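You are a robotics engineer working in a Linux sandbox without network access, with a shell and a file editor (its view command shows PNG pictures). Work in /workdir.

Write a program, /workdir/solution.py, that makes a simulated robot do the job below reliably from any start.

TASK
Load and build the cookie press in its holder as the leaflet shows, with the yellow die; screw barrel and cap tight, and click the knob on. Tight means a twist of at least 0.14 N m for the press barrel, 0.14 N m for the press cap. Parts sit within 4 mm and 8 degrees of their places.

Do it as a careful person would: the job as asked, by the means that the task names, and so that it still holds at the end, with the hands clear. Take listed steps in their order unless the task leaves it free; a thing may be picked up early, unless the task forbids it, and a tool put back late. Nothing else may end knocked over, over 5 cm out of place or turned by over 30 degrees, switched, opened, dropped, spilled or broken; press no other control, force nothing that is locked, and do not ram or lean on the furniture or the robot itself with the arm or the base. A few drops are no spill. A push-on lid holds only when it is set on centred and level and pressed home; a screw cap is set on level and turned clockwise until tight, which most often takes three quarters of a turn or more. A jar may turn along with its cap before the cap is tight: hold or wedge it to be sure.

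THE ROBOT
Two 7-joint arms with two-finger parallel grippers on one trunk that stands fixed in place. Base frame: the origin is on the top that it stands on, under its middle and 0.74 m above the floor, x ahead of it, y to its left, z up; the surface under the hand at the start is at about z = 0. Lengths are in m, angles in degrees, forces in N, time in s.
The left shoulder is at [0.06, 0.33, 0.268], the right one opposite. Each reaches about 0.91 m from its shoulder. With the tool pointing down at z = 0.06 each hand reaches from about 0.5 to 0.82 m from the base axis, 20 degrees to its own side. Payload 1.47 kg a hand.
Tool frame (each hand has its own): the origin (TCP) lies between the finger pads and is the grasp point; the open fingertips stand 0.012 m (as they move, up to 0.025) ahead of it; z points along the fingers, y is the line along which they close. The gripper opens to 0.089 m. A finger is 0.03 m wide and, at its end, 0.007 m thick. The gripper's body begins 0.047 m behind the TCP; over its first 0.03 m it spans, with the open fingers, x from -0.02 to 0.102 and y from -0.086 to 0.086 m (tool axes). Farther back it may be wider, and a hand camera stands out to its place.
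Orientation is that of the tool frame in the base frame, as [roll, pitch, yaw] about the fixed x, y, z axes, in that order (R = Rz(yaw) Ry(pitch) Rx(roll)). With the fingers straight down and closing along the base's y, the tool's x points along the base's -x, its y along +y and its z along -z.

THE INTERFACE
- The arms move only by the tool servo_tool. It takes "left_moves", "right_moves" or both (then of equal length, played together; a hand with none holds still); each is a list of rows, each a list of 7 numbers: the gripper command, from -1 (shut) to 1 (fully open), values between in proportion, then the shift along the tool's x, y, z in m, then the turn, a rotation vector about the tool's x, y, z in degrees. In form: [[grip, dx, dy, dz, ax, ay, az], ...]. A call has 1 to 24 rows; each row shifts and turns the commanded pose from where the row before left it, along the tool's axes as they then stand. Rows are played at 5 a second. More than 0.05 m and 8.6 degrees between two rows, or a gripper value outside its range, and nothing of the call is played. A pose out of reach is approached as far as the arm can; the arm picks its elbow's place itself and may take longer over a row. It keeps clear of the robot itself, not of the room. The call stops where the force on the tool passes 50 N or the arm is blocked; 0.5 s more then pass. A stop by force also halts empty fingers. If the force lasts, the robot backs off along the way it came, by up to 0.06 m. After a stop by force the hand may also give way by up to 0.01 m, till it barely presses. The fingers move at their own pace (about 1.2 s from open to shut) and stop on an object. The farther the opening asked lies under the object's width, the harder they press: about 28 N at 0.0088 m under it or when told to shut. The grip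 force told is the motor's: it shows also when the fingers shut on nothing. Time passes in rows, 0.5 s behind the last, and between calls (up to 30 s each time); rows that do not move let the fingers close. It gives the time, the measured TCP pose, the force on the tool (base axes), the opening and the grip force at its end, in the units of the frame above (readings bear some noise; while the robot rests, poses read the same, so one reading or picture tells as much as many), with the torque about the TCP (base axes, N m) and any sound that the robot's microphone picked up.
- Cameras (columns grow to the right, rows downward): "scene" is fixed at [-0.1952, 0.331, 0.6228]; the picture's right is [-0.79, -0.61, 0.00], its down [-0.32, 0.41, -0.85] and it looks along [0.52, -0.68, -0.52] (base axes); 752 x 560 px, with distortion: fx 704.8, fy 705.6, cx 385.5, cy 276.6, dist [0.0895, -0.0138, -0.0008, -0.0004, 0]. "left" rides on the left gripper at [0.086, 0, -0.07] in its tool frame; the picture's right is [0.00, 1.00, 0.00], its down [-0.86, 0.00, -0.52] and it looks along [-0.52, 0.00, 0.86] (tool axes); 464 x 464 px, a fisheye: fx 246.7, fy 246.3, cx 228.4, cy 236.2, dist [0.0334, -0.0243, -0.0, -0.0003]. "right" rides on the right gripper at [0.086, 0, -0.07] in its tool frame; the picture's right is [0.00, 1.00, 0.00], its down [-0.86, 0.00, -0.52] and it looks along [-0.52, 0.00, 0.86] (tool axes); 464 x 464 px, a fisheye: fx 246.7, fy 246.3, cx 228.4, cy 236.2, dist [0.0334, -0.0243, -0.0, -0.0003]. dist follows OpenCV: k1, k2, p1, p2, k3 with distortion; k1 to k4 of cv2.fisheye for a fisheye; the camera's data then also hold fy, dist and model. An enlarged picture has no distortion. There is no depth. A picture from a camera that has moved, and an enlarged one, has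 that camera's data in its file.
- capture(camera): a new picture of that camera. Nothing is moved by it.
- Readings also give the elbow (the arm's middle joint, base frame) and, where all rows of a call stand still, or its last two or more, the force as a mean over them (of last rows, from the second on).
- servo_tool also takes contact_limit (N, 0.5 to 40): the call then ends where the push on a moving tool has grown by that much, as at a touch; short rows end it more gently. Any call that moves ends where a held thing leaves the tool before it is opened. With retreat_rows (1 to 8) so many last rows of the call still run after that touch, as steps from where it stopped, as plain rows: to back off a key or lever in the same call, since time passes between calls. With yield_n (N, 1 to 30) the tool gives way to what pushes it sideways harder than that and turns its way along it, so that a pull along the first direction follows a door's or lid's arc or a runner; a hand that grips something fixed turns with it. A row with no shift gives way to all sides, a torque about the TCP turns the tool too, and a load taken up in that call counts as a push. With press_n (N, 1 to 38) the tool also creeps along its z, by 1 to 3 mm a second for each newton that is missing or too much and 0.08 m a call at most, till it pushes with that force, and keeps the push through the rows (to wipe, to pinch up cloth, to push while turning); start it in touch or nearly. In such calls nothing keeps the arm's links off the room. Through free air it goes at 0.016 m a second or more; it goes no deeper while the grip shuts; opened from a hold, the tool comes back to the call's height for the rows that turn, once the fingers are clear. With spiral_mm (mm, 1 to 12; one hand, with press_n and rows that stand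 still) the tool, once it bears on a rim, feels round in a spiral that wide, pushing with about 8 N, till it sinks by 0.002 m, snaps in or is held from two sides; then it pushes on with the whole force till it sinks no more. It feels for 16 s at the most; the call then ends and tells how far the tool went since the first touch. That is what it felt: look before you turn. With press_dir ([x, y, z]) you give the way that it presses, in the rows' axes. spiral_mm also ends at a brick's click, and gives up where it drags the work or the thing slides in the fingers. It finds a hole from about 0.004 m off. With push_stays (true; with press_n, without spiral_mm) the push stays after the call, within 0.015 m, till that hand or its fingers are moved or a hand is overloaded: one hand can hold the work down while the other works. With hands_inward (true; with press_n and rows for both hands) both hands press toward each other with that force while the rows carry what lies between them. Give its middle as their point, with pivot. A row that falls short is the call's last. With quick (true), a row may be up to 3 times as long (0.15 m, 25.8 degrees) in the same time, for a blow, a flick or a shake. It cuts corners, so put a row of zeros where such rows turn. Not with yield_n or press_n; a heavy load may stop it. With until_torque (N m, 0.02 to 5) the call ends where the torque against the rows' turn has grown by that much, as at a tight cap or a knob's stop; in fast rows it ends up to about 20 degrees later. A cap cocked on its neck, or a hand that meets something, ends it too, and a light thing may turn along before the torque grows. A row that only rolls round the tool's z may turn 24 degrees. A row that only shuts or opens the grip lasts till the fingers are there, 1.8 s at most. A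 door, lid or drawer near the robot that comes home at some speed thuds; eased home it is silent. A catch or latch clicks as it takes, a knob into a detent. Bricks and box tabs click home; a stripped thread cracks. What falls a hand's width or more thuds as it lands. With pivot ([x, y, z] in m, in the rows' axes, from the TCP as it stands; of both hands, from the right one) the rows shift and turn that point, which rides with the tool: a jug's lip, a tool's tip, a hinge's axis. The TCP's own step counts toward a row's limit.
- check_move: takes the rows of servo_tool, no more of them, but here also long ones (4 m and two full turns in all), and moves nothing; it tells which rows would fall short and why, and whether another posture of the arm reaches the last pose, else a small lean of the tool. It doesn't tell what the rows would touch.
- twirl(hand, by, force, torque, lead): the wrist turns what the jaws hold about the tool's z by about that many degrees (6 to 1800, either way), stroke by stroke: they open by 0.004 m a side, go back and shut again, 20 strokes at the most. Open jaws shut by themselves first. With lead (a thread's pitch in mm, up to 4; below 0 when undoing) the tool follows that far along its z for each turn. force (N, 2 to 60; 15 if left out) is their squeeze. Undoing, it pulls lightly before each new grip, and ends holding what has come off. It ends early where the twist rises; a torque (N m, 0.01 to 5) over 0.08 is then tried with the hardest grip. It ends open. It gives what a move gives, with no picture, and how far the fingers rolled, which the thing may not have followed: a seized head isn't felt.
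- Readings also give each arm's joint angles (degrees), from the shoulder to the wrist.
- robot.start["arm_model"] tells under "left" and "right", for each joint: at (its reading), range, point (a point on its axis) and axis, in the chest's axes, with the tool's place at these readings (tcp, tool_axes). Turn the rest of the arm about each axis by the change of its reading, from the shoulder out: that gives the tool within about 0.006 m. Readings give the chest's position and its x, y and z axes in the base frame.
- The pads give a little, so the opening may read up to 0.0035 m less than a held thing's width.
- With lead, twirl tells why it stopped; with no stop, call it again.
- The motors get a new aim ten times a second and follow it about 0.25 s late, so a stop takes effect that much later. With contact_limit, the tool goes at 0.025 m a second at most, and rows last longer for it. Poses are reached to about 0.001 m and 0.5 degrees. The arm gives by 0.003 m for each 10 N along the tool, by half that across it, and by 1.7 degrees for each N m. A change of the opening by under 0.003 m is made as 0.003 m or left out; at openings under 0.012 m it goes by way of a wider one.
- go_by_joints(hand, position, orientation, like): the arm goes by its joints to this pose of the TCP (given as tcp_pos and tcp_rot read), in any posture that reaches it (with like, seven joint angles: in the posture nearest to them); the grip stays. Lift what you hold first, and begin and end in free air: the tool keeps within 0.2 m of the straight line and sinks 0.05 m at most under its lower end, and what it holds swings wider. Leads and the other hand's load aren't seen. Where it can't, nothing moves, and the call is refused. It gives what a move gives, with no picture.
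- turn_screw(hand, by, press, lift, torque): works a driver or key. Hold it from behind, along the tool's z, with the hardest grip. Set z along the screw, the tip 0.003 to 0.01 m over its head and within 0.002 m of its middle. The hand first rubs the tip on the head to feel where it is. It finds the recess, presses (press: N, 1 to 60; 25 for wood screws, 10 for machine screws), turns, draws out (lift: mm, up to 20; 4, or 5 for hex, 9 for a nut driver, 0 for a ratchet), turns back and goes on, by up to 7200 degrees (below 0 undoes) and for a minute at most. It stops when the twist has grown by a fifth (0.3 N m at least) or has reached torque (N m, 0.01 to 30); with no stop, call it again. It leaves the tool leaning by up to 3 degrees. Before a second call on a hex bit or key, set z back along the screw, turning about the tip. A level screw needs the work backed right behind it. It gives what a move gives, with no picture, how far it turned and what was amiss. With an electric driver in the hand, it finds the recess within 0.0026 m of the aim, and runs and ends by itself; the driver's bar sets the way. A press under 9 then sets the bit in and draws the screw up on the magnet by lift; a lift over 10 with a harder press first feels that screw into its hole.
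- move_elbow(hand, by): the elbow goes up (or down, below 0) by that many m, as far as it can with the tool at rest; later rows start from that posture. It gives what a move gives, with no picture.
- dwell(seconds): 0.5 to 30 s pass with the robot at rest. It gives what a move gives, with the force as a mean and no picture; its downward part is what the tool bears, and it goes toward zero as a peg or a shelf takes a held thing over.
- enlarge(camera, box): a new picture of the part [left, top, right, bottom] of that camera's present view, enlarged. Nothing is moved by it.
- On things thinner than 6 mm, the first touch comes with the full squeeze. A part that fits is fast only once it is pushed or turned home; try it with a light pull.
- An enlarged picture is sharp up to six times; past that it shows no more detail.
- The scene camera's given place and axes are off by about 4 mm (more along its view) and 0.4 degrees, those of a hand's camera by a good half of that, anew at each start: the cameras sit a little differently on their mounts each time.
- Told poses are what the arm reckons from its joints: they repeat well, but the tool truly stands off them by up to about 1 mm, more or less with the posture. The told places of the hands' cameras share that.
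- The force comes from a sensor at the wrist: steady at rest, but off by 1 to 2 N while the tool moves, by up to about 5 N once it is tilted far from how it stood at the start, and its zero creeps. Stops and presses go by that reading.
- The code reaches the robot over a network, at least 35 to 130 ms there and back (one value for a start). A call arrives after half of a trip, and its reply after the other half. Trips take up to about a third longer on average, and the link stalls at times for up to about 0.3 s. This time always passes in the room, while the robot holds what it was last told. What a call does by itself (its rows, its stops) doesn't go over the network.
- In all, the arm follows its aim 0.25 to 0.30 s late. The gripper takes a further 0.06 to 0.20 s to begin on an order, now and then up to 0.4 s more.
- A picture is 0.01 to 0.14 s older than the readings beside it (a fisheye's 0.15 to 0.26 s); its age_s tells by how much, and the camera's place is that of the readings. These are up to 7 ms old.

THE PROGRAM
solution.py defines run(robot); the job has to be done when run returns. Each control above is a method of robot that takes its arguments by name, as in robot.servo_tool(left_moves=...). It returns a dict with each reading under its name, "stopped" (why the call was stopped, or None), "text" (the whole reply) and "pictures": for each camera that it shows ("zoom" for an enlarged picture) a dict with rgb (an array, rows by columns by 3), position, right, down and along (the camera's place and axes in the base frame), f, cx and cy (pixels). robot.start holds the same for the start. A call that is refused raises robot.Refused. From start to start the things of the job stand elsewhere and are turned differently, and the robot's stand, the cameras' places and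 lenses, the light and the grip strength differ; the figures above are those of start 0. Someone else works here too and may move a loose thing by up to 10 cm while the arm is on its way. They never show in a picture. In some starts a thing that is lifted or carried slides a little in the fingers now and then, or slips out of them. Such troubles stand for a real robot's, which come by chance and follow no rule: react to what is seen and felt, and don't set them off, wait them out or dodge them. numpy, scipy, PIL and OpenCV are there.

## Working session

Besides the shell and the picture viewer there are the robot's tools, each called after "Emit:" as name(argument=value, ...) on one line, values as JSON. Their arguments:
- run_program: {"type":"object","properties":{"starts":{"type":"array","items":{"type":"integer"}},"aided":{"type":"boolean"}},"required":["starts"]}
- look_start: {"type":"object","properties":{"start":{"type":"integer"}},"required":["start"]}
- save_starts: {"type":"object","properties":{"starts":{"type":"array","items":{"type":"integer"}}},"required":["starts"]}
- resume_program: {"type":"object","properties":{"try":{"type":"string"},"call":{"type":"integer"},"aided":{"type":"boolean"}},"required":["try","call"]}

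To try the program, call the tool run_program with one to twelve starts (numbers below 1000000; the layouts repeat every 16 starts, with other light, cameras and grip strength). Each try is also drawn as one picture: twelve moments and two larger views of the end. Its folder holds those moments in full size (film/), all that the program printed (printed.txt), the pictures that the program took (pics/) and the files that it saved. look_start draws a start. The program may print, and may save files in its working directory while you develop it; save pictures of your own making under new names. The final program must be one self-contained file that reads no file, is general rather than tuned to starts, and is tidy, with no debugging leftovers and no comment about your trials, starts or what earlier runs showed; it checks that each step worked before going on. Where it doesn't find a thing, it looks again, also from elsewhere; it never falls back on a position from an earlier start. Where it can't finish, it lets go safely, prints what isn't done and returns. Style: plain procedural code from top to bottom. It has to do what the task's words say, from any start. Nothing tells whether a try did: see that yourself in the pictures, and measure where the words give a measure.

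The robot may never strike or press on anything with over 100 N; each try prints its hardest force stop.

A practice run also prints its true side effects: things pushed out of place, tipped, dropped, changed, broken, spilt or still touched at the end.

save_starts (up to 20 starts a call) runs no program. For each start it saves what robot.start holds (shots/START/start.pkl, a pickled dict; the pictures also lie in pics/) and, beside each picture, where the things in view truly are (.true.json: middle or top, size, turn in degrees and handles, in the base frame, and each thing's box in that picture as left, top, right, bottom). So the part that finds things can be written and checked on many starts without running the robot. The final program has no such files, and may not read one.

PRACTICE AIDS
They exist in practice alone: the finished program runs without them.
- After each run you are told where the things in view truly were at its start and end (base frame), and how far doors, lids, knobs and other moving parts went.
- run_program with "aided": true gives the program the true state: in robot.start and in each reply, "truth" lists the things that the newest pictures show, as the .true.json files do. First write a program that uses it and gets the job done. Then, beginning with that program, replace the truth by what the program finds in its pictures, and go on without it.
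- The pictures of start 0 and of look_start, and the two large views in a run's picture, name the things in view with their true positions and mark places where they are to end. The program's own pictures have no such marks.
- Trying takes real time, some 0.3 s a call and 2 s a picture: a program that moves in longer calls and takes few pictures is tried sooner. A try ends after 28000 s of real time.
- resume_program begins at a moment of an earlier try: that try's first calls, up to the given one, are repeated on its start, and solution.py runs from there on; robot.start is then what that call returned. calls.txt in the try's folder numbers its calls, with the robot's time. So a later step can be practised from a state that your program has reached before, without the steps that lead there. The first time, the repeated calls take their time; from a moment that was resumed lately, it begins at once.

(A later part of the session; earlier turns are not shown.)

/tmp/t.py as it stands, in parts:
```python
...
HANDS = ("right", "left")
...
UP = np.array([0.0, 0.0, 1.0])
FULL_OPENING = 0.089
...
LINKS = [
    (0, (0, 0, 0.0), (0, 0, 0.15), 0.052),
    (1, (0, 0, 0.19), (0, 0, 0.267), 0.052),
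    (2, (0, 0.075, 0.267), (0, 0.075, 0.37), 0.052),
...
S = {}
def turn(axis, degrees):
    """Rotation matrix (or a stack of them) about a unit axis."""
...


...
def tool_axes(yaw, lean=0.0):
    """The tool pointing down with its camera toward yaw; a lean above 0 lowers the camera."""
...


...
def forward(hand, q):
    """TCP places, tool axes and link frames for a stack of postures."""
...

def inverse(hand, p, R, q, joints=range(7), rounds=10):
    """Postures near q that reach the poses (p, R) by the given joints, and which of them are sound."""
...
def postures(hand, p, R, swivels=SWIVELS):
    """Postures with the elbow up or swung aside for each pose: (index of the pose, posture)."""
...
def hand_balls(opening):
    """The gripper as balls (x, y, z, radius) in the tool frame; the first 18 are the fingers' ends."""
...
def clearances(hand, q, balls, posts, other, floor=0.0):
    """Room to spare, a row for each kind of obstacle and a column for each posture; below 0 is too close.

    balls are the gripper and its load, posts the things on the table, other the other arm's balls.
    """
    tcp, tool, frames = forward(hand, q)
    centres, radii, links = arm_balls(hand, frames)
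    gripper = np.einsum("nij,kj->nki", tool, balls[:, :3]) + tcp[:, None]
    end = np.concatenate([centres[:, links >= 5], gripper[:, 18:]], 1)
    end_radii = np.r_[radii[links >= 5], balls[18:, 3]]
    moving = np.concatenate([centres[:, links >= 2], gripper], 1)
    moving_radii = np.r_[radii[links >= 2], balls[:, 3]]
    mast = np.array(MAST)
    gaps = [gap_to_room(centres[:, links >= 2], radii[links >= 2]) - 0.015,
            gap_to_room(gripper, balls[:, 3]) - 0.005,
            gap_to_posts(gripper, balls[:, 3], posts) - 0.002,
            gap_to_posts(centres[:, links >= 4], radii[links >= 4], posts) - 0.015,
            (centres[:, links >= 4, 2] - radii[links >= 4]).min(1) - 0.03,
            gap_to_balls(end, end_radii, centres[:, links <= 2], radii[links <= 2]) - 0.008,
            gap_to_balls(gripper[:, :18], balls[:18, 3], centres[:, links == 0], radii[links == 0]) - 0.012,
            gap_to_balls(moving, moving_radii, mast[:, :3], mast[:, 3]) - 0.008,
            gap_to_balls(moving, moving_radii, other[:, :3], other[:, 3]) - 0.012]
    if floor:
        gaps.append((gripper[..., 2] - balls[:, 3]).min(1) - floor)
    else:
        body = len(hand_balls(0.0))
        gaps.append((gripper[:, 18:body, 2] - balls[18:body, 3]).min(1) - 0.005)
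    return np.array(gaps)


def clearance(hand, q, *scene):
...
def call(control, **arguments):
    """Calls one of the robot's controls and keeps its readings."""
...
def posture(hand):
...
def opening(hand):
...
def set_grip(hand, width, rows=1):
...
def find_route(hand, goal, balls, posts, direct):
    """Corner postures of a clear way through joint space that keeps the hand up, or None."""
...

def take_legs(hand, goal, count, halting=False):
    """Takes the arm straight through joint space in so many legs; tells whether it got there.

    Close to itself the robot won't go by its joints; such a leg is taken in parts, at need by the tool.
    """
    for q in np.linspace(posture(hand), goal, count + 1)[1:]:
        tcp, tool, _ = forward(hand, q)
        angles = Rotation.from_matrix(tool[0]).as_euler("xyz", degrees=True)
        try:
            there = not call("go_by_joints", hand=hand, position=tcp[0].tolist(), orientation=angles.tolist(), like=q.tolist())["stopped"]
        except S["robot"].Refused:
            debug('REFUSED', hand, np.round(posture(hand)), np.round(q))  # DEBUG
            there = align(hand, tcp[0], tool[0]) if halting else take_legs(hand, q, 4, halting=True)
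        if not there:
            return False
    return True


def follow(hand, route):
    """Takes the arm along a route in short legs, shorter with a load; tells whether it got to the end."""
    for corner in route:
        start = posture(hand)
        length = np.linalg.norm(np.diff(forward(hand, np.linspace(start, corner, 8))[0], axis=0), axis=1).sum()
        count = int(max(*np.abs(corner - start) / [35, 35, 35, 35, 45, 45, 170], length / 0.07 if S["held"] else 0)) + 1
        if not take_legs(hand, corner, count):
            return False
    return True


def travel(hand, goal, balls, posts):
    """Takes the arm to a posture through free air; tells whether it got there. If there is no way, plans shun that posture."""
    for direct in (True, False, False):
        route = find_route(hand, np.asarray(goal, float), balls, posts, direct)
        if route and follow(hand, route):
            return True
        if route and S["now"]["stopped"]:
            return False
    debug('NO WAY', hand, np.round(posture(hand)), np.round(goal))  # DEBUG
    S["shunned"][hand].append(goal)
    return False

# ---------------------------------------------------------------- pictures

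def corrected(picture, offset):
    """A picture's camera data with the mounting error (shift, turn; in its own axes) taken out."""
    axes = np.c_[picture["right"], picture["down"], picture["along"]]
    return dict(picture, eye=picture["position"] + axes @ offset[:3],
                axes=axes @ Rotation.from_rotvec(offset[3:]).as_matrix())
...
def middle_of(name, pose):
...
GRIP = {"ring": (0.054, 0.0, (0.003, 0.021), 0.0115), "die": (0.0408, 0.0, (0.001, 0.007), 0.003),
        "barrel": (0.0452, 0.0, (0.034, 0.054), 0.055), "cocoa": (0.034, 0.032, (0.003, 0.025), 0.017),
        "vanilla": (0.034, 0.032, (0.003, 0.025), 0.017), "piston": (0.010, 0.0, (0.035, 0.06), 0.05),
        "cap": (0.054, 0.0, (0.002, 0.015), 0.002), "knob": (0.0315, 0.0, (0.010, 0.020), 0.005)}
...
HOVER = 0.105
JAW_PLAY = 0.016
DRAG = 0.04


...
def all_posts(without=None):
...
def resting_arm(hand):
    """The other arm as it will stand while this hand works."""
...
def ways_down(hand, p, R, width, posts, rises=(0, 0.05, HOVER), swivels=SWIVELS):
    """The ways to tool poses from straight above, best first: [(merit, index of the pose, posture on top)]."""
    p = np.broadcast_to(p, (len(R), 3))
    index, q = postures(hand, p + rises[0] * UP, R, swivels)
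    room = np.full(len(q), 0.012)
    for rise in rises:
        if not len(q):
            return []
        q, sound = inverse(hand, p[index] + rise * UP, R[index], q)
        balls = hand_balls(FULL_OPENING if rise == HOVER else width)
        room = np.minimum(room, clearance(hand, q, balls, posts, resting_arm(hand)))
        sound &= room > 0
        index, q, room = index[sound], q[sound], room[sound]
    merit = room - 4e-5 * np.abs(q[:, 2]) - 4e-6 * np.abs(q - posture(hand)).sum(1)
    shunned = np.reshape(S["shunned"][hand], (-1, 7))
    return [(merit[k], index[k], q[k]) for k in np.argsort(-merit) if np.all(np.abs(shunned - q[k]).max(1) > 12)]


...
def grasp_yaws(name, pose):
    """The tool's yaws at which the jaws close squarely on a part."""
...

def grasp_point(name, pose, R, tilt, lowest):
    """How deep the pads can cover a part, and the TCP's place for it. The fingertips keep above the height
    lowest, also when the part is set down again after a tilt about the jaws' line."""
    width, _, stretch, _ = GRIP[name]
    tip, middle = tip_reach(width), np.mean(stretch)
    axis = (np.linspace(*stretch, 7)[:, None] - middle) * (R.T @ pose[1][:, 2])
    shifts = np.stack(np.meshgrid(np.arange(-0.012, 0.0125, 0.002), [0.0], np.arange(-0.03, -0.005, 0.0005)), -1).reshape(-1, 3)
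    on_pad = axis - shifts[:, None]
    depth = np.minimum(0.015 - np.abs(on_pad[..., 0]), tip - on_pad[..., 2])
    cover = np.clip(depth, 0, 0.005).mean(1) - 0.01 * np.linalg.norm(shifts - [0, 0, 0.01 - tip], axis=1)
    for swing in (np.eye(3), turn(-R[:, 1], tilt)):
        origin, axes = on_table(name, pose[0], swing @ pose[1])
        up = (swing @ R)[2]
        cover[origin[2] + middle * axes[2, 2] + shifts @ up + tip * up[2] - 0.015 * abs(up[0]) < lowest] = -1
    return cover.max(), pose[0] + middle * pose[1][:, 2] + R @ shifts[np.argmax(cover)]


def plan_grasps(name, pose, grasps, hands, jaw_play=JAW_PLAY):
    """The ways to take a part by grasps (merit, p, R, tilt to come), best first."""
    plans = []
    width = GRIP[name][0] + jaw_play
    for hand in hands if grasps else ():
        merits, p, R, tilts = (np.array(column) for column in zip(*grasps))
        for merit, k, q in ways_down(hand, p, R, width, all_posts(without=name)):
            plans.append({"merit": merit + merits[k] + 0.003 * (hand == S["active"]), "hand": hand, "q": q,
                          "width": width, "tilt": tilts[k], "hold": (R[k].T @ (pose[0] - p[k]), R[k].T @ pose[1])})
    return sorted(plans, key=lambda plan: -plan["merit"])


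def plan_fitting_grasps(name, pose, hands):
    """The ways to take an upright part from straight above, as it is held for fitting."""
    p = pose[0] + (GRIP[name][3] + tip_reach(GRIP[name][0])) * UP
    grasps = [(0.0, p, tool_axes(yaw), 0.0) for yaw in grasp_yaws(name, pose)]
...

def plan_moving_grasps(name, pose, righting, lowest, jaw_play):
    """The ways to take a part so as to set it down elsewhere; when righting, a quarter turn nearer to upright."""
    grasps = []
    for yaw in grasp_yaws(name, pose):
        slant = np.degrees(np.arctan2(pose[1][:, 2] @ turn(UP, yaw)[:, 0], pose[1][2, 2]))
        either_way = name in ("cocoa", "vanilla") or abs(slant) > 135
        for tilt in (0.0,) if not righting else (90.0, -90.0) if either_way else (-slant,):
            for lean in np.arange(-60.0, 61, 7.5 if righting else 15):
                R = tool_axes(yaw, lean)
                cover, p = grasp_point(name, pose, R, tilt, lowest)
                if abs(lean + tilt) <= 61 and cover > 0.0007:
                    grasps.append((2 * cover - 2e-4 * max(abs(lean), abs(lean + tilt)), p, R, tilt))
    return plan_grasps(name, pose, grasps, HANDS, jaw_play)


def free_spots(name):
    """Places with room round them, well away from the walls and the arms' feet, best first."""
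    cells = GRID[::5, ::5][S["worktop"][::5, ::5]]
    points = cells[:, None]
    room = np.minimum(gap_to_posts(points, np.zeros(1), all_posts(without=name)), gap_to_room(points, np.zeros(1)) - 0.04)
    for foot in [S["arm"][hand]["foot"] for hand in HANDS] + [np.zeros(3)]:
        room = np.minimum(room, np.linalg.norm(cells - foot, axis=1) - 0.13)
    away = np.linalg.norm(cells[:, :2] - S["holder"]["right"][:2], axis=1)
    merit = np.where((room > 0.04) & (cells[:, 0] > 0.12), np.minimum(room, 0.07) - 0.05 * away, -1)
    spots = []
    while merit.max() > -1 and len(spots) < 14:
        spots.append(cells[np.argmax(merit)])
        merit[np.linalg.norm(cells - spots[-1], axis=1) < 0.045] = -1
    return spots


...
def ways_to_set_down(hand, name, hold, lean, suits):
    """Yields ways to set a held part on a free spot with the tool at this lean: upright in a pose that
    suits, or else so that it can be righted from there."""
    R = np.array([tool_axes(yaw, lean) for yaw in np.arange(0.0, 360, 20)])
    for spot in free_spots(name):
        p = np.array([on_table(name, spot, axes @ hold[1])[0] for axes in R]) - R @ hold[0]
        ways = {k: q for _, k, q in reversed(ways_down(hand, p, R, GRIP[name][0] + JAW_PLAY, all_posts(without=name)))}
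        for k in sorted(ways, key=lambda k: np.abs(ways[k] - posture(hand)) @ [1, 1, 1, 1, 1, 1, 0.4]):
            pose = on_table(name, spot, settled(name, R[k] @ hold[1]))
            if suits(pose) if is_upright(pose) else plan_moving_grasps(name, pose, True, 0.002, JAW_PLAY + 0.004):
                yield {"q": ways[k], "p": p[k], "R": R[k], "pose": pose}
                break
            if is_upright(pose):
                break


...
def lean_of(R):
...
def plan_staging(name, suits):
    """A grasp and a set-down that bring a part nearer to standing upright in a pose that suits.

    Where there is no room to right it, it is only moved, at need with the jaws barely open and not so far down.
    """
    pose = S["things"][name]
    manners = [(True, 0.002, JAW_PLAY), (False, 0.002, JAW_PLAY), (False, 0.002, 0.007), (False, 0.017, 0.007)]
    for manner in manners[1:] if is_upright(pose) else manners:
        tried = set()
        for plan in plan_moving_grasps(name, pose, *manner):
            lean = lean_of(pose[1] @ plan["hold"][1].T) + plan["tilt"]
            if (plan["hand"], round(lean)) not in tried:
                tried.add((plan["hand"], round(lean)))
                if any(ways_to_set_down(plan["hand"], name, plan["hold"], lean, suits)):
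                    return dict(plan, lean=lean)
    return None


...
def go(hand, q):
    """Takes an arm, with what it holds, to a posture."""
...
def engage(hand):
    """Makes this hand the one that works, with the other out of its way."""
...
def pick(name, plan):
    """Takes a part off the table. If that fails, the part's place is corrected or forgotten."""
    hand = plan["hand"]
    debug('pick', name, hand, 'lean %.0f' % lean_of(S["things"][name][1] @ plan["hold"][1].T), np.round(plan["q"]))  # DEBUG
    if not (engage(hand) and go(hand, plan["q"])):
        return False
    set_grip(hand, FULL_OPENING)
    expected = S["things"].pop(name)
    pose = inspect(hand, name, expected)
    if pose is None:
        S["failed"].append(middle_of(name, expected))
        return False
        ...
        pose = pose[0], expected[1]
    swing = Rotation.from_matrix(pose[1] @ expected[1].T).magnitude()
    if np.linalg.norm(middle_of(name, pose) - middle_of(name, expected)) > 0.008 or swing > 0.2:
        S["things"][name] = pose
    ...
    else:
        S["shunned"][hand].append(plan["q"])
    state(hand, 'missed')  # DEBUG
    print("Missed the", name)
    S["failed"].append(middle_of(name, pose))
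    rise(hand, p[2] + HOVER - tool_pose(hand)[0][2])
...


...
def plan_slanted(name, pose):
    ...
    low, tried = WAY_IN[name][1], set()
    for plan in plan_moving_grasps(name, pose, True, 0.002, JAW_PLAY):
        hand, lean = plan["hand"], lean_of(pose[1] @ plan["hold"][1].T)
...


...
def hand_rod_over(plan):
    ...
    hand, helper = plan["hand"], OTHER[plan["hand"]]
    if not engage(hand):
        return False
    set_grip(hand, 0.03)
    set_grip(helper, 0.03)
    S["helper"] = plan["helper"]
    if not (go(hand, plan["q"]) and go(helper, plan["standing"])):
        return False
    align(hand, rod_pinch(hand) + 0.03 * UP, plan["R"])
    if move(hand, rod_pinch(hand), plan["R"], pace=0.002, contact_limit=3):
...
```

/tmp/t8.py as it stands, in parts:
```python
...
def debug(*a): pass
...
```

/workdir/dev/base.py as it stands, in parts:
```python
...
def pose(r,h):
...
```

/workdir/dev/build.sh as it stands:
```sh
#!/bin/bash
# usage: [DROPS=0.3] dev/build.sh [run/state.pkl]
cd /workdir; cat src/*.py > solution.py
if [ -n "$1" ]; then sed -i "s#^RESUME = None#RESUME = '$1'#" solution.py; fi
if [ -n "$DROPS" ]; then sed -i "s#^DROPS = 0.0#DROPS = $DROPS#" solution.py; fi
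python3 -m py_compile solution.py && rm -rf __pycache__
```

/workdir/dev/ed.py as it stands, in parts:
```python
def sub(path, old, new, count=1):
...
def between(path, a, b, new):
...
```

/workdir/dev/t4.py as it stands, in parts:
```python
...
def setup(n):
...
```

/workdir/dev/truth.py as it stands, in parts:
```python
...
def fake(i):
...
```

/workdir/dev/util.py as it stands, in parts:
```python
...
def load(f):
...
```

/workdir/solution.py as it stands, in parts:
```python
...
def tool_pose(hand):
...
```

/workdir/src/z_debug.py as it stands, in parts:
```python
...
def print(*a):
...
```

```bash
cd /workdir; cat > /tmp/e.py <<'EOF'
exec(open('/workdir/dev/ed.py').read())
s=open('src/c_move.py').read()
i=s.index('def take_legs(')
s=s[:i]+'''def follow(hand, route):
    """Takes the arm along a route in short legs, shorter with a load; returns why it was stopped, or None."""
    for corner in route:
        start = posture(hand)
        length = np.linalg.norm(np.diff(forward(hand, np.linspace(start, corner, 8))[0], axis=0), axis=1).sum()
        count = int(max(*np.abs(corner - start) / [35, 35, 35, 35, 45, 45, 170], length / 0.07 if S["held"] else 0)) + 1
        for q in np.linspace(start, corner, count + 1)[1:]:
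            tcp, tool, _ = forward(hand, q)
            angles = Rotation.from_matrix(tool[0]).as_euler("xyz", degrees=True)
            reply = call("go_by_joints", hand=hand, position=tcp[0].tolist(), orientation=angles.tolist(), like=q.tolist())
            if reply["stopped"]:
                return reply["stopped"]
    return None


def travel(hand, goal, balls, posts):
    """Takes the arm to a posture through free air; tells whether it got there. If there is no way, plans shun that posture."""
    for direct in (True, False, False):
        route = find_route(hand, np.asarray(goal, float), balls, posts, direct)
        try:
            if route:
                return not follow(hand, route)
        except S["robot"].Refused:
            debug('REFUSED', hand, np.round(posture(hand)), np.round(goal))  # DEBUG
            continue
    debug('NO WAY', hand, np.round(posture(hand)), np.round(goal))  # DEBUG
    S["shunned"][hand].append(goal)
    return False
'''
open('src/c_move.py','w').write(s)
sub('src/a_head.py','''    (0, (0, 0, 0.0), (0, 0, 0.15), 0.052),
''','''    (0, (0, 0, 0.0), (0, 0, 0.02), 0.057),
    (0, (0, 0, 0.05), (0, 0, 0.15), 0.052),
''')
sub('src/b_arm.py','radii[links <= 2]) - 0.008,','radii[links <= 2]) - 0.014,')
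sub('src/b_arm.py','radii[links == 0]) - 0.012,','radii[links == 0]) - 0.026,')
sub('src/g_plan.py','''        balls = hand_balls(FULL_OPENING if rise == HOVER else width)
        room = np.minimum(room, clearance(hand, q, balls, posts, resting_arm(hand)))
''','''        room = np.minimum(room, clearance(hand, q, hand_balls(width), posts, resting_arm(hand)))
''')
sub('src/g_plan.py','''    plans = []
    width = GRIP[name][0] + jaw_play
    for hand in hands if grasps else ():
        merits, p, R, tilts = (np.array(column) for column in zip(*grasps))
        for merit, k, q in ways_down(hand, p, R, width, all_posts(without=name)):
            plans.append({"merit": merit + merits[k] + 0.003 * (hand == S["active"]), "hand": hand, "q": q,
                          "width": width, "tilt": tilts[k], "hold": (R[k].T @ (pose[0] - p[k]), R[k].T @ pose[1])})
''','''    plans = []
    width, posts = GRIP[name][0] + jaw_play, all_posts(without=name)
    for hand in hands if grasps else ():
        merits, p, R, tilts = (np.array(column) for column in zip(*grasps))
        ways = ways_down(hand, p, R, width, posts)
        rooms = clearance(hand, [way[2] for way in ways], hand_balls(FULL_OPENING), posts, resting_arm(hand)) if ways else []
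        for (merit, k, q), room in zip(ways, rooms):
            # With the camera raised, the jaws have to be wide open for it to see the part.
            if room > 0 or lean_of(R[k]) > -1:
                plans.append({"merit": merit + merits[k] + 0.003 * (hand == S["active"]), "hand": hand, "q": q,
                              "width": width, "looking": FULL_OPENING if room > 0 else width, "tilt": tilts[k],
                              "hold": (R[k].T @ (pose[0] - p[k]), R[k].T @ pose[1])})
''')
sub('src/h_hold.py','''    if not (engage(hand) and go(hand, plan["q"])):
        return False
    set_grip(hand, FULL_OPENING)
    expected''','''    if not engage(hand):
        return False
    if opening(hand) > plan["looking"]:
        set_grip(hand, plan["looking"])
    if not go(hand, plan["q"]):
        return False
    set_grip(hand, plan["looking"])
    expected''')
EOF
python3 /tmp/e.py; cat src/[a-i]_*.py dev/t4.py > /tmp/t.py; python3 /tmp/t.py
```

```text
16 clutter 23:  RING[r14 l30>30 w70] die r13 BARREL[r12 l38>-52 w61] cocoa l10 vanilla r13 piston r13 cap r13 KNOB[r17 l30>30 w48] 1.5s
17 clutter 19:  ring r12 die r13 BARREL[r23 l-0>0 w61] COCOA[r15 l30>30 w50] vanilla l10 PISTON[r16 l30>30 w26] cap r13 knob r14 1.8s
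18 clutter 22:  RING[r16 l15>15 w70] die r13 BARREL[r14 l-45>45 w61] cocoa r13 vanilla r13 PISTON[r13 l30>30 w26] cap r9 knob r13 1.5s
19 clutter 20:  ring r13 die r13 BARREL[r23 l-0>0 w61] COCOA[r15 l30>30 w50] vanilla r13 piston r13 cap r13 KNOB[r17 l30>30 w48] 2.0s
20 clutter 18:  ring l12 die r13 BARREL[r18 l-0>0 w61] cocoa r13 vanilla r13 piston r13 CAP[r6 l30>30 w70] knob r14 1.4s
21 clutter 19:  ring r12 DIE[r9 l30>30 w57] BARREL[r13 l-45>45 w61] cocoa r13 vanilla r13 piston r13 cap r13 knob r14 1.2s
22 clutter 21:  ring r14 die r14 BARREL[r22 l-0>0 w61] cocoa l7 VANILLA[r14 l30>30 w50] piston r12 cap r13 knob r14 2.3s
23 clutter 24:  RING[r14 l30>30 w70] die l1 BARREL[r11 l-0>0 w52] cocoa r14 vanilla r13 piston r13 cap r12 KNOB[r19 l15>15 w48] 1.7s
24 clutter 19:  ring r11 die r13 BARREL[r14 l-45>45 w61] cocoa r13 vanilla r13 piston l9 cap r3 KNOB[r18 l15>15 w48] 1.5s
25 clutter 18:  ring r14 die r13 barrel r14 cocoa r13 vanilla r12 piston r13 cap r13 knob r13 0.8s
26 clutter 19:  ring r8 die l4 BARREL[r2 l-38>52 w61] cocoa l5 vanilla r12 piston r12 cap r7 knob l10 1.4s
27 clutter 18:  ring l10 die r13 BARREL[r23 l-0>0 w61] cocoa r13 vanilla l-1 piston r13 cap r13 KNOB[r17 l30>30 w48] 2.0s
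30 clutter 21:  ring l10 die r12 BARREL[r13 l-0>0 w52] cocoa r12 VANILLA[r14 l30>30 w50] piston r14 cap r12 knob l7 1.5s
31 clutter 19:  RING[l7 l15>15 w70] die r14 BARREL[r1 l30>-60 w61] cocoa r13 VANILLA[r15 l30>30 w50] piston r13 cap r13 knob NONE 2.0s
```

```bash
cd /workdir; cat > dev/t19.py <<'EOF'
exec(open('/workdir/dev/truth.py').read())
def debug(*a): pass
fake(15); S.update(pickle.load(open('/workdir/runs/033_start15/s452_knob.pkl','rb')))
print(S['walls'])
for c in ([0.118,-0.424,0],[0.124,-0.419,0]):
  pose=(np.array(c),np.eye(3)); S['things']['knob']=pose
  for width in (0.0475,0.0385):
    out=[]
    for yaw in np.arange(-60,61,5.):
      for flip in (0,1):
        for lean in np.arange(15,76,7.5):
            R=tool_axes(yaw+180*flip,-lean if flip else lean)
            cover,p=grasp_point('knob',pose,R,0,0.002)
            if cover<0.0007: continue
            idx,q=postures('right',p,R[None],np.arange(-80,81,10))
            if not len(q): continue
            C=[clearances('right',q,hand_balls(width),all_posts('knob'),resting_arm('right'))]; ok=np.ones(len(q),bool)
            for rise in (0.05,HOVER):
                q,s=inverse('right',p+rise*UP,R[None],q); ok&=s
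                C.append(clearances('right',q,hand_balls(width),all_posts('knob'),resting_arm('right')))
            C=np.min(C,0); m=np.where(ok,C.min(0),-1); k=np.argmax(m)
            out.append((m[k],yaw,flip,lean,cover,q[k],C[:,k]))
    out.sort(key=lambda o:-o[0]); print(c,width)
    for o in out[:5]: print('  %.1f yaw %.0f flip %d lean %.0f cover %.1f'%(o[0]*1000,*o[1:4],o[4]*1000),np.round(o[5]),np.round(o[6]*1000))
EOF
cat src/[a-i]_*.py dev/t19.py > /tmp/t.py; python3 /tmp/t.py
```

```text
[array([[ 0.   ,  1.   ,  0.   , -0.534]]), array([[-1.   ,  0.   ,  0.   , -0.678]]), array([[-1.   ,  0.   ,  0.   , -0.716]])]
[0.118, -0.424, 0] 0.0475
  3.9 yaw -10 flip 1 lean 68 cover 5.0 [ 65.  47. -85. 149.  12.  95. 135.] [  9.  25. 158. 103.  22.  34.   4. 127. 312.   8.]
  2.7 yaw -5 flip 1 lean 68 cover 5.0 [ 70.  47. -85. 151.  11.  93. 134.] [ 30.  36. 148.  92.  22.  31.   3. 111. 304.   8.]
  1.6 yaw 0 flip 1 lean 68 cover 5.0 [ 76.  47. -86. 152.  11.  92. 133.] [ 51.  40. 137.  84.  22.  28.   2.  95. 291.   8.]
  0.9 yaw 5 flip 1 lean 68 cover 5.0 [ 81.  48. -87. 153.  10.  91. 133.] [ 69.  45. 128.  78.  22.  24.   1.  80. 277.   8.]
  0.7 yaw 25 flip 1 lean 68 cover 5.0 [104.  52. -90. 160.  11.  88. 127.] [118.  66. 104.  19.  22.   6.   1.  10. 223.   8.]
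[0.118, -0.424, 0] 0.0385
  6.1 yaw -10 flip 1 lean 68 cover 5.0 [ 65.  47. -85. 149.  12.  95. 135.] [  9.  25. 158. 103.  22.  36.   6. 127. 312.   8.]
  5.3 yaw -5 flip 1 lean 68 cover 5.0 [ 70.  47. -85. 151.  11.  93. 134.] [ 30.  37. 148.  92.  22.  33.   5. 111. 304.   8.]
  4.8 yaw 25 flip 1 lean 68 cover 5.0 [104.  52. -90. 160.  11.  88. 127.] [118.  70. 104.  19.  22.   9.   5.  10. 223.   8.]
  4.7 yaw 0 flip 1 lean 68 cover 5.0 [ 76.  47. -86. 152.  11.  92. 133.] [ 51.  45. 137.  84.  22.  30.   5.  95. 291.   8.]
  4.6 yaw 20 flip 1 lean 68 cover 5.0 [100.  28. -97. 159.  -4.  87. 148.] [101.  64. 107.  57.  22.  14.   5. 104. 305.   8.]
[0.124, -0.419, 0] 0.0475
  4.3 yaw -10 flip 1 lean 68 cover 5.0 [ 66.  47. -84. 148.  12.  96. 136.] [ 14.  30. 151. 101.  22.  36.   4. 125. 312.   8.]
  2.8 yaw -5 flip 1 lean 68 cover 5.0 [ 71.  47. -85. 150.  12.  94. 135.] [ 35.  41. 142.  91.  22.  33.   3. 110. 304.   8.]
  1.6 yaw 0 flip 1 lean 68 cover 5.0 [ 76.  47. -86. 151.  11.  93. 134.] [ 56.  45. 131.  83.  22.  30.   2.  95. 291.   8.]
  0.7 yaw -25 flip 0 lean 30 cover 4.9 [-74. -53.  37. 168.  13.  87. -35.] [  4.  27. 177. 217. 113.   7.   1.  32. 239.  24.]
  0.6 yaw 5 flip 1 lean 68 cover 5.0 [ 81.  47. -87. 152.  10.  92. 133.] [ 74.  50. 122.  78.  22.  26.   1.  81. 277.   8.]
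[0.124, -0.419, 0] 0.0385
  6.1 yaw -10 flip 1 lean 68 cover 5.0 [ 66.  47. -84. 148.  12.  96. 136.] [ 14.  30. 151. 101.  22.  37.   6. 125. 312.   8.]
  5.1 yaw -5 flip 1 lean 68 cover 5.0 [ 71.  47. -85. 150.  12.  94. 135.] [ 35.  42. 142.  91.  22.  34.   5. 110. 304.   8.]
  4.3 yaw 0 flip 1 lean 68 cover 5.0 [ 68.  10. -83. 151. -10.  93. 165.] [ 22.  50. 131. 117.  22.  31.   4. 149. 363.   8.]
  3.8 yaw 25 flip 1 lean 68 cover 5.0 [103.  51. -90. 159.  10.  88. 129.] [119.  75.  97.  15.  22.  13.   4.  16. 226.   8.]
  3.8 yaw 5 flip 1 lean 68 cover 5.0 [ 76.   5. -88. 152. -13.  93. 168.] [ 36.  54. 122.  99.  22.  28.   4. 148. 354.   8.]
```

```bash
cd /workdir; cat > /tmp/e.py <<'EOF'
exec(open('/workdir/dev/ed.py').read())
sub('src/g_plan.py','''            # With the camera raised, the jaws have to be wide open for it to see the part.
            if room > 0 or lean_of(R[k]) > -1:
                plans.append({"merit": merit + merits[k] + 0.003 * (hand == S["active"]), "hand": hand, "q": q,
                              "width": width, "looking": FULL_OPENING if room > 0 else width, "tilt": tilts[k],
                              "hold": (R[k].T @ (pose[0] - p[k]), R[k].T @ pose[1])})
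''','''            plans.append({"merit": merit + merits[k] + 0.003 * (hand == S["active"]), "hand": hand, "q": q,
                          "width": width, "looking": FULL_OPENING if room > 0 else width, "tilt": tilts[k],
                          "hold": (R[k].T @ (pose[0] - p[k]), R[k].T @ pose[1])})
''')
sub('src/g_plan.py','''            for lean in np.arange(-60.0, 61, 7.5 if righting else 15):
                R = tool_axes(yaw, lean)
                cover, p = grasp_point(name, pose, R, tilt, lowest)
                if abs(lean + tilt) <= 61 and cover > 0.0007:
''','''            for lean in LEANS:
                R = tool_axes(yaw, lean)
                cover, p = grasp_point(name, pose, R, tilt, lowest)
                if LEANS[0] - 1 < lean + tilt < LEANS[-1] + 1 and cover > 0.0007:
''')
sub('src/g_plan.py','''JAW_PLAY = 0.016
''','''JAW_PLAY = 0.016
LEANS = np.arange(-67.5, 61, 7.5)
''')
sub('src/h_hold.py','''middle_of(name, expected)) > 0.008 or swing''','''middle_of(name, expected)) > 0.005 or swing''')
sub('src/h_hold.py','''    else:
        S["shunned"][hand].append(plan["q"])
''','''    else:
        S["shunned"][hand].append(plan["q"])
        S["things"][name] = pose
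''')
EOF
python3 /tmp/e.py; cat src/[a-i]_*.py dev/t4.py > /tmp/t.py; python3 /tmp/t.py
```

```text
16 clutter 23:  RING[r14 l30>30 w70] die r13 BARREL[r12 l38>-52 w61] cocoa l10 vanilla r13 piston r13 cap r13 KNOB[r17 l30>30 w48] 1.9s
17 clutter 19:  ring r12 die r13 BARREL[r23 l-0>0 w61] COCOA[r16 l22>22 w50] vanilla l10 PISTON[r17 l22>22 w26] cap r13 knob r14 2.7s
18 clutter 22:  RING[r16 l22>22 w70] die r13 BARREL[r14 l-45>45 w61] cocoa r13 vanilla r13 PISTON[r13 l30>30 w26] cap r9 knob r13 2.1s
19 clutter 20:  ring r13 die r13 BARREL[r23 l-0>0 w61] COCOA[r17 l22>22 w50] vanilla r13 piston r13 cap r13 KNOB[r18 l22>22 w48] 2.8s
20 clutter 18:  ring l12 die r13 BARREL[r5 l22>-67 w61] cocoa r13 vanilla r13 piston r13 CAP[r8 l38>38 w70] knob r14 2.0s
21 clutter 19:  ring r12 DIE[r9 l30>30 w57] BARREL[r13 l-45>45 w61] cocoa r13 vanilla r13 piston r13 cap r13 knob r14 1.4s
22 clutter 21:  ring r14 die r14 BARREL[r22 l-0>0 w61] cocoa l7 VANILLA[r14 l30>30 w50] piston r12 cap r13 knob r14 2.8s
23 clutter 24:  RING[r16 l22>22 w70] die l1 BARREL[r11 l-0>0 w52] cocoa r14 vanilla r13 piston r13 cap r12 KNOB[r19 l15>15 w48] 2.2s
24 clutter 19:  ring r11 die r13 BARREL[r14 l-45>45 w61] cocoa r13 vanilla r13 piston l9 cap r3 KNOB[r18 l15>15 w48] 1.8s
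25 clutter 18:  ring r14 die r13 barrel r14 cocoa r13 vanilla r12 piston r13 cap r13 knob r13 0.8s
26 clutter 19:  ring r8 die l4 BARREL[r2 l-38>52 w61] cocoa l5 vanilla r12 piston r12 cap r7 knob l10 1.5s
27 clutter 18:  ring l10 die r13 BARREL[r23 l-0>0 w61] cocoa r13 vanilla l-1 piston r13 cap r13 KNOB[r19 l22>22 w48] 2.5s
30 clutter 21:  ring l10 die r12 BARREL[r13 l-0>0 w52] cocoa r12 VANILLA[r15 l22>22 w50] piston r14 cap r12 knob l7 1.9s
31 clutter 19:  RING[r15 l22>22 w70] die r14 BARREL[r2 l22>-67 w61] cocoa r13 VANILLA[r17 l22>22 w50] piston r13 cap r13 knob NONE 3.1s
```

```bash
cd /workdir; cat > dev/t20.py <<'EOF'
exec(open('/workdir/dev/t4.py').read().split("if __name__")[0])
setup(31)
for n in list(GRIP)[:-1]: S['things'].pop(n); S['built'].append(n)
pose=S['things']['knob']; print(pose[0],S['walls'])
for man in [(False, 0.002, JAW_PLAY), (False, 0.002, 0.007)]:
    pl=plan_moving_grasps('knob',pose,*man); print(len(pl))
    for p in pl[:3]:
        lean=lean_of(pose[1]@p['hold'][1].T); print(p['merit'],lean,np.round(p['q']),len(list(ways_to_set_down(p['hand'],'knob',p['hold'],lean,anywhere))))
R=tool_axes(180.,-67.5); cover,p=grasp_point('knob',pose,R,0,0.002); print(cover,p)
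for sw in (-80,-60,-50,-40,-25):
    i,q=postures('right',p,R[None],[sw]); print(sw,np.round(q), np.round(clearances('right',q,hand_balls(0.0385),all_posts('knob'),resting_arm('right')).T*1000) if len(q) else '')
EOF
cat src/[a-i]_*.py dev/t20.py > /tmp/t.py; python3 /tmp/t.py
```

```text
[ 0.1212 -0.4184  0.    ] [array([[ 0.   ,  1.   ,  0.   , -0.534]]), array([[-1.    ,  0.    ,  0.    , -0.6759]]), array([[-1.   ,  0.   ,  0.   , -0.714]])]
0
0
0.00495050075738016 [ 0.1358 -0.4184  0.0254]
-80 [] 
-60 [[ 58.  56. -60. 148.  26.  80. 134.]] [[ 57.  50. 130.  83.  22.  25.  -3. 132. 308.   8.]]
-50 [[ 42.  38. -50. 149.  10.  74. 150.]] [[ 46.  50. 130. 115.  22.  25.  -3. 149. 363.   8.]]
-40 [[ 29.  31. -40. 150.   1.  73. 159.]] [[ 31.  50. 130. 127.  22.  25.  -3. 159. 395.   8.]]
-25 [[ 11.  25. -25. 149.  -7.  73. 168.]] [[ 18.  50. 130. 128.  22.  25.  -3. 170. 405.   8.]]
```

```bash
cd /workdir; cat > /tmp/e.py <<'EOF'
exec(open('/workdir/dev/ed.py').read())
sub('src/g_plan.py','''LEANS = np.arange(-67.5, 61, 7.5)
''','')
sub('src/g_plan.py','''def grasp_point(name, pose, R, tilt, lowest):
    """How deep the pads can cover a part, and the TCP's place for it. The fingertips keep above the height
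    lowest, also when the part is set down again after a tilt about the jaws' line."""''','''def grasp_point(name, pose, R, tilt, lowest, bite):
    """How deep the pads can cover a part, up to bite, and the TCP's place for it. The fingertips keep above
    the height lowest, also when the part is set down again after a tilt about the jaws' line."""''')
sub('src/g_plan.py','''np.clip(depth, 0, 0.005).mean(1) - 0.01 * np.linalg.norm(shifts - [0, 0, 0.01 - tip], axis=1)''','''np.clip(depth, 0, bite).mean(1) - 0.01 * np.linalg.norm(shifts - [0, 0, 2 * bite - tip], axis=1)''')
between('src/g_plan.py','def plan_moving_grasps(','def free_spots(','''def plan_moving_grasps(name, pose, righting, cramped=False, lowest=0.002):
    """The ways to take a part so as to set it down elsewhere; when righting, a quarter turn nearer to upright.

    Where it is cramped, the jaws are barely open, take it with their very tips and may lie almost level.
    """
    grasps, most = [], 68 if cramped else 61
    for yaw in grasp_yaws(name, pose):
        slant = np.degrees(np.arctan2(pose[1][:, 2] @ turn(UP, yaw)[:, 0], pose[1][2, 2]))
        either_way = name in ("cocoa", "vanilla") or abs(slant) > 135
        for tilt in (0.0,) if not righting else (90.0, -90.0) if either_way else (-slant,):
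            for lean in np.arange(-67.5, 61, 7.5):
                R = tool_axes(yaw, lean)
                cover, p = grasp_point(name, pose, R, tilt, lowest, 0.002 if cramped else 0.005)
                if max(abs(lean), abs(lean + tilt)) < most and cover > 0.0007:
                    grasps.append((2 * cover - 2e-4 * max(abs(lean), abs(lean + tilt)), p, R, tilt))
    return plan_grasps(name, pose, grasps, HANDS, 0.007 if cramped else JAW_PLAY)


''')
sub('src/g_plan.py','plan_moving_grasps(name, pose, True, 0.002, JAW_PLAY + 0.004)','plan_moving_grasps(name, pose, True)')
sub('src/g_plan.py','''    Where there is no room to right it, it is only moved, at need with the jaws barely open and not so far down.
''','''    Where there is no room to right it, it is only moved, at need in a cramped grasp that keeps above its neighbours.
''')
sub('src/g_plan.py','[(True, 0.002, JAW_PLAY), (False, 0.002, JAW_PLAY), (False, 0.002, 0.007), (False, 0.017, 0.007)]','[(True,), (False,), (False, True), (False, True, 0.017)]')
sub('src/i_build.py','plan_moving_grasps(name, pose, True, 0.002, JAW_PLAY)','plan_moving_grasps(name, pose, True)')
EOF
python3 /tmp/e.py; cat src/[a-i]_*.py dev/t4.py > /tmp/t.py; python3 /tmp/t.py
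```

```text
16 clutter 23:  RING[r14 l30>30 w70] die r13 BARREL[r12 l38>-52 w61] cocoa l10 vanilla r13 piston r13 cap r13 KNOB[r17 l30>30 w48] 1.9s
17 clutter 19:  ring r12 die r13 BARREL[r23 l-0>0 w61] COCOA[r16 l22>22 w50] vanilla l10 PISTON[r17 l22>22 w26] cap r13 knob r14 2.7s
18 clutter 22:  RING[r16 l22>22 w70] die r13 BARREL[r14 l-45>45 w61] cocoa r13 vanilla r13 PISTON[r13 l30>30 w26] cap r9 knob r13 2.1s
19 clutter 20:  ring r13 die r13 BARREL[r23 l-0>0 w61] COCOA[r17 l22>22 w50] vanilla r13 piston r13 cap r13 KNOB[r18 l22>22 w48] 2.9s
20 clutter 18:  ring l12 die r13 BARREL[r18 l-0>0 w61] cocoa r13 vanilla r13 piston r13 CAP[r8 l38>38 w70] knob r14 2.0s
21 clutter 19:  ring r12 DIE[r9 l30>30 w57] BARREL[r13 l-45>45 w61] cocoa r13 vanilla r13 piston r13 cap r13 knob r14 1.4s
22 clutter 21:  ring r14 die r14 BARREL[r22 l-0>0 w61] cocoa l7 VANILLA[r14 l30>30 w50] piston r12 cap r13 knob r14 2.8s
23 clutter 24:  RING[r16 l22>22 w70] die l1 BARREL[r6 l-0>0 w52] cocoa r14 vanilla r13 piston r13 cap r12 KNOB[r19 l15>15 w48] 2.3s
24 clutter 19:  ring r11 die r13 BARREL[r14 l-45>45 w61] cocoa r13 vanilla r13 piston l9 cap r3 KNOB[r18 l15>15 w48] 1.9s
25 clutter 18:  ring r14 die r13 barrel r14 cocoa r13 vanilla r12 piston r13 cap r13 knob r13 0.9s
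26 clutter 19:  ring r8 die l4 BARREL[r2 l-38>52 w61] cocoa l5 vanilla r12 piston r12 cap r7 knob l10 1.5s
27 clutter 18:  ring l10 die r13 BARREL[r23 l-0>0 w61] cocoa r13 vanilla l-1 piston r13 cap r13 KNOB[r19 l22>22 w48] 2.5s
30 clutter 21:  ring l10 die r12 BARREL[r8 l-0>0 w52] cocoa r12 VANILLA[r15 l22>22 w50] piston r14 cap r12 knob l7 1.9s
31 clutter 19:  RING[r15 l22>22 w70] die r14 BARREL[r1 l30>-60 w61] cocoa r13 VANILLA[r17 l22>22 w50] piston r13 cap r13 knob NONE 3.1s
```

```bash
cd /workdir; cat > dev/t20.py <<'EOF'
exec(open('/workdir/dev/t4.py').read().split("if __name__")[0])
setup(31)
for n in list(GRIP)[:-1]: S['things'].pop(n); S['built'].append(n)
for c in (S['things']['knob'][0],np.array([0.118,-0.424,0])):
  pose=S['things']['knob']=(c,np.eye(3)); print(c)
  for man in [(False,), (False, True)]:
    pl=plan_moving_grasps('knob',pose,*man); print(len(pl))
    for p in pl[:3]:
        lean=lean_of(pose[1]@p['hold'][1].T); print(p['merit'],lean,np.round(p['q']),len(list(ways_to_set_down(p['hand'],'knob',p['hold'],lean,anywhere))))
  for yaw,lean in ((180.,-67.5),(172.5,-67.5),(165.,-67.5),(180.,-60),(-15,45.),(-30,30.),(-22.5,37.5),(-7.5,60)):
    R=tool_axes(yaw,lean); cover,p=grasp_point('knob',pose,R,0,0.002,0.002); print(yaw,lean,cover,p)
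    for sw in (-50,0,25):
        i,q=postures('right',p,R[None],[sw]); print('   ',sw,np.round(q), np.round(clearances('right',q,hand_balls(0.0385),all_posts('knob'),resting_arm('right')).T*1000) if len(q) else '')
EOF
cat src/[a-i]_*.py dev/t20.py > /tmp/t.py; python3 /tmp/t.py
```

```text
[ 0.1212 -0.4184  0.    ]
0
0
180.0 -67.5 0.0019599911338985514 [ 0.1386 -0.4184  0.0265]
    -50 [[ 42.  38. -50. 149.  10.  74. 151.]] [[ 46.  50. 130. 116.  23.  28.  -1. 149. 364.   9.]]
    0 [] 
    25 [] 
172.5 -67.5 0.0019599911338985514 [ 0.1384 -0.4207  0.0265]
    -50 [[ 36.  39. -50. 147.  12.  76. 150.]] [[ 19.  36. 146. 143.  23.  32.   1. 151. 377.   9.]]
    0 [] 
    25 [] 
165.0 -67.5 0.0019599911338985514 [ 0.138  -0.4229  0.0265]
    -50 [[ 31.  40. -50. 145.  14.  78. 151.]] [[ -8.  18. 158. 171.  23.  37.   3. 155. 392.   9.]]
    0 [] 
    25 [] 
180.0 -60 0.0019595756044219013 [ 0.1365 -0.4184  0.0285]
    -50 [[ 38.  23. -50. 155.   1.  68. 160.]] [[ 31.  50. 141. 137.  46.  25.  -2. 160. 395.  14.]]
    0 [] 
    25 [] 
-15 45.0 0.0019569770231141945 [ 0.1314 -0.4212  0.0313]
    -50 [[ 18.  -2. -50. 164. -15.  62.  -4.]] [[-25.  28. 172. 192.  85.  27.  -3. 171. 403.  -4.]]
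    0 [[-31.  -1.   0. 164. -13.  62.  -6.]] [[-23.  28. 172. 192.  85.  27.  -3. 192. 419.  -4.]]
    25 [[-56.  -2.  25. 164. -12.  62.  -6.]] [[-22.  28. 172. 192.  85.  27.  -3. 221. 428.  -4.]]
-30 30.0 0.0019673224645608252 [ 0.1275 -0.422   0.0316]
    -50 [[ -2. -26. -50. 173. -31.  60.  11.]] [[-40.  22. 181. 225. 114.  28.   0. 164. 399.  24.]]
    0 [[-43. -19.   0. 175.  -8.  54.  -7.]] [[-13.  22. 181. 225. 114.  28.   0. 174. 377.  24.]]
    25 [[-64. -21.  25. 175.   3.  54. -15.]] [[ -8.  22. 181. 225. 114.  28.   0. 153. 357.  24.]]
-22.5 37.5 0.0019711140357396963 [ 0.1301 -0.4221  0.0309]
    -50 [[  9. -14. -50. 168. -22.  61.   3.]] [[-38.  21. 176. 210. 100.  29.  -1. 170. 402.  10.]]
    0 [[-37. -10.   0. 169. -11.  58.  -6.]] [[-23.  21. 176. 210. 100.  29.  -1. 186. 407.  10.]]
    25 [[-60. -11.  25. 169.  -5.  57. -10.]] [[-17.  21. 176. 210. 100.  29.  -1. 192. 395.  10.]]
-7.5 60 0.0019595756044219013 [ 0.1364 -0.4204  0.0285]
    -50 [[ 32.  25. -50. 153.   3.  69. -21.]] [[  8.  37. 152. 159.  46.  30.  -1. 160. 395. -36.]]
    0 [[-23.  15.   0. 153. -15.  71.  -3.]] [[-19.  37. 152. 159.  46.  30.  -1. 186. 432. -36.]]
    25 [[-50.  17.  25. 152. -21.  74.   3.]] [[-36.  37. 152. 159.  46.  30.  -1. 216. 469. -36.]]
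[ 0.118 -0.424  0.   ]
0
1
-0.00973903890492702 -67.5 [ 68.   7. -84. 151. -12.  93. 167.] 12
180.0 -67.5 0.0019599911338985514 [ 0.1354 -0.424   0.0265]
    -50 [[ 41.  38. -50. 149.   9.  73. 151.]] [[ 40.  45. 135. 121.  23.  28.   2. 149. 367.   9.]]
    0 [] 
    25 [] 
172.5 -67.5 0.0019599911338985514 [ 0.1353 -0.4263  0.0265]
    -50 [[ 35.  39. -50. 147.  11.  75. 150.]] [[ 13.  30. 152. 148.  23.  33.   3. 152. 380.   9.]]
    0 [] 
    25 [] 
165.0 -67.5 0.0019599911338985514 [ 0.1348 -0.4285  0.0265]
    -50 [[ 29.  40. -50. 146.  13.  78. 150.]] [[-13.  12. 164. 176.  23.  38.   5. 156. 395.   9.]]
    0 [] 
    25 [] 
180.0 -60 0.0019595756044219013 [ 0.1333 -0.424   0.0285]
    -50 [[ 36.  23. -50. 155.  -1.  67. 159.]] [[ 25.  45. 147. 143.  46.  26.   0. 161. 395.  14.]]
    0 [] 
    25 [] 
-15 45.0 0.0019569770231141945 [ 0.1282 -0.4267  0.0313]
    -50 [[ 17.  -2. -50. 164. -16.  62.  -4.]] [[-30.  22. 178. 198.  85.  29.  -0. 171. 403.  -4.]]
    0 [[-33.  -1.   0. 164. -14.  62.  -6.]] [[-28.  22. 178. 198.  85.  29.  -0. 194. 421.  -4.]]
    25 [[-58.  -2.  25. 164. -13.  62.  -7.]] [[-27.  22. 178. 198.  85.  29.  -0. 223. 429.  -4.]]
-30 30.0 0.0019673224645608252 [ 0.1243 -0.4276  0.0316]
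    -50 [[ -3. -26. -50. 173. -31.  60.  10.]] [[-44.  16. 187. 232. 114.  30.   2. 164. 398.  24.]]
    0 [[-45. -19.   0. 174.  -9.  54.  -7.]] [[-17.  16. 187. 231. 114.  30.   2. 175. 378.  24.]]
    25 [[-65. -20.  25. 174.   2.  54. -16.]] [[-13.  16. 187. 231. 114.  30.   2. 155. 359.  24.]]
-22.5 37.5 0.0019711140357396963 [ 0.1269 -0.4277  0.0309]
    -50 [[  7. -14. -50. 168. -23.  61.   3.]] [[-43.  16. 183. 216. 100.  30.   1. 170. 402.  10.]]
    0 [[-39.  -9.   0. 169. -12.  58.  -7.]] [[-28.  16. 183. 216. 100.  30.   1. 188. 408.  10.]]
    25 [[-62. -10.  25. 169.  -7.  57. -11.]] [[-21.  16. 183. 216. 100.  30.   1. 193. 396.  10.]]
-7.5 60 0.0019595756044219013 [ 0.1332 -0.426   0.0285]
    -50 [[ 31.  25. -50. 154.   2.  69. -21.]] [[  3.  32. 158. 165.  46.  31.   1. 161. 395. -36.]]
    0 [[-25.  15.   0. 153. -16.  71.  -4.]] [[-24.  32. 158. 165.  46.  31.   1. 187. 433. -36.]]
    25 [[-52.  17.  25. 153. -22.  74.   3.]] [[-39.  32. 158. 165.  46.  31.   1. 217. 470. -36.]]
```

```bash
cd /workdir; cat > dev/x2.py <<'EOF'

def fit_knob():
    hand = "right"
    engage(hand)
    rng = np.random.default_rng(1)
    out = []
    foot = S["arm"][hand]["foot"]
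    for sign, q0 in ((1, [-22, -30, 0, 155, 0, 70, -20]), (-1, [-22, -30, 0, 155, 0, 70, 120])):
        go(hand, q0)
        set_grip(hand, 0.04)
        p0, R0 = tool_pose(hand)
        for k in range(45):
            bearing = rng.uniform(-60, 10)
            z = rng.choice([0.026, 0.026, 0.06, 0.13])
            lean = rng.uniform(25, 50) if sign > 0 else rng.uniform(30, 68)
            aside = rng.uniform(0, 65) * (1 if bearing < -30 else rng.choice([-1, 1]))
            R = tool_axes(bearing + aside + (0 if sign > 0 else 180), sign * lean)
            lo, hi = 0.08, 0.144
            for _ in range(6):
                r = (lo + hi) / 2
                p = foot + r * turn(UP, bearing)[:, 0] + z * UP
                row = [S["grip"][hand]] + list(map(float, np.r_[R0.T @ (p - p0), Rotation.from_matrix(R0.T @ R).as_rotvec(degrees=True)]))
                text = S["robot"].check_move(right_moves=[row])["text"]
                if "every row" in text: hi = r
                else: lo, why = r, text
            out.append((opening(hand), foot + hi * turn(UP, bearing)[:, 0] + z * UP, R, bearing, aside, sign * lean, why))
    pickle.dump(out, open("probe.pkl", "wb"))
    S["built"].append("knob")
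    return True
EOF
dev/build.sh 033_start15/s452_knob.pkl; cat dev/x2.py >> solution.py
```

```text
(no output)
```

Emit:
resume_program(try="033_start15", call=452)

```text
start 15: the program ran to its end; ended at 683 s after 551 calls; force stops 0; side effects: none; picture: runs/039_start15/film.png
truly, at the start (base frame, m): press ring middle [0.182, -0.285, 0.011], turned 58.0 degrees; press die middle [0.389, -0.084, 0.004], turned -33.0 degrees; cocoa dough middle [0.288, -0.298, 0.014], turned -39.0 degrees; vanilla dough middle [0.215, -0.364, 0.014], turned -155.0 degrees; press piston middle [0.298, -0.409, 0.035], turned -51.0 degrees; press barrel middle [0.471, 0.009, 0.022], turned 93.0 degrees; press cap middle [0.195, -0.079, 0.008], turned -157.0 degrees; press die middle [0.343, 0.01, 0.004], turned -90.0 degrees; leaflet middle [0.583, -0.268, 0.133], turned -92.0 degrees; round mould cup middle [0.408, 0.145, 0.015], turned -90.0 degrees; hexagon mould cup middle [0.328, 0.145, 0.015], turned -106.0 degrees; press die middle [0.258, 0.01, 0.004], turned -90.0 degrees; mould button middle [0.438, 0.23, 0.008], turned -90.0 degrees; square mould cup middle [0.248, 0.153, 0.015], turned -98.0 degrees; mould button middle [0.243, 0.212, 0.008], turned -90.0 degrees; leaflet middle [0.622, 0.34, 0.133], turned -90.0 degrees
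truly, at the end (base frame, m): press ring middle [0.328, -0.19, 0.023], turned 147.0 degrees; press die middle [0.328, -0.189, 0.02], turned -4.0 degrees; cocoa dough middle [0.328, -0.191, 0.038], turned 81.0 degrees; vanilla dough middle [0.328, -0.191, 0.066], turned 178.0 degrees; press piston middle [0.329, -0.19, 0.115], turned -6.0 degrees; press barrel middle [0.328, -0.19, 0.068], turned -62.0 degrees; press cap middle [0.328, -0.19, 0.11], turned 158.0 degrees; press knob middle [0.118, -0.424, 0.012], turned 62.0 degrees; leaflet middle [0.622, 0.34, 0.133], turned -90.0 degrees; mould button middle [0.438, 0.23, 0.008], turned -90.0 degrees; mould spring middle [0.243, 0.33, 0.01], turned -90.0 degrees; mould button middle [0.243, 0.27, 0.008], turned -90.0 degrees; round mould cup middle [0.408, 0.145, 0.015], turned -90.0 degrees; hexagon mould cup middle [0.328, 0.145, 0.015], turned -106.0 degrees; mould button middle [0.243, 0.212, 0.008], turned -90.0 degrees; square stamp middle [0.408, 0.527, 0.032], turned -81.0 degrees
The press is built.
```

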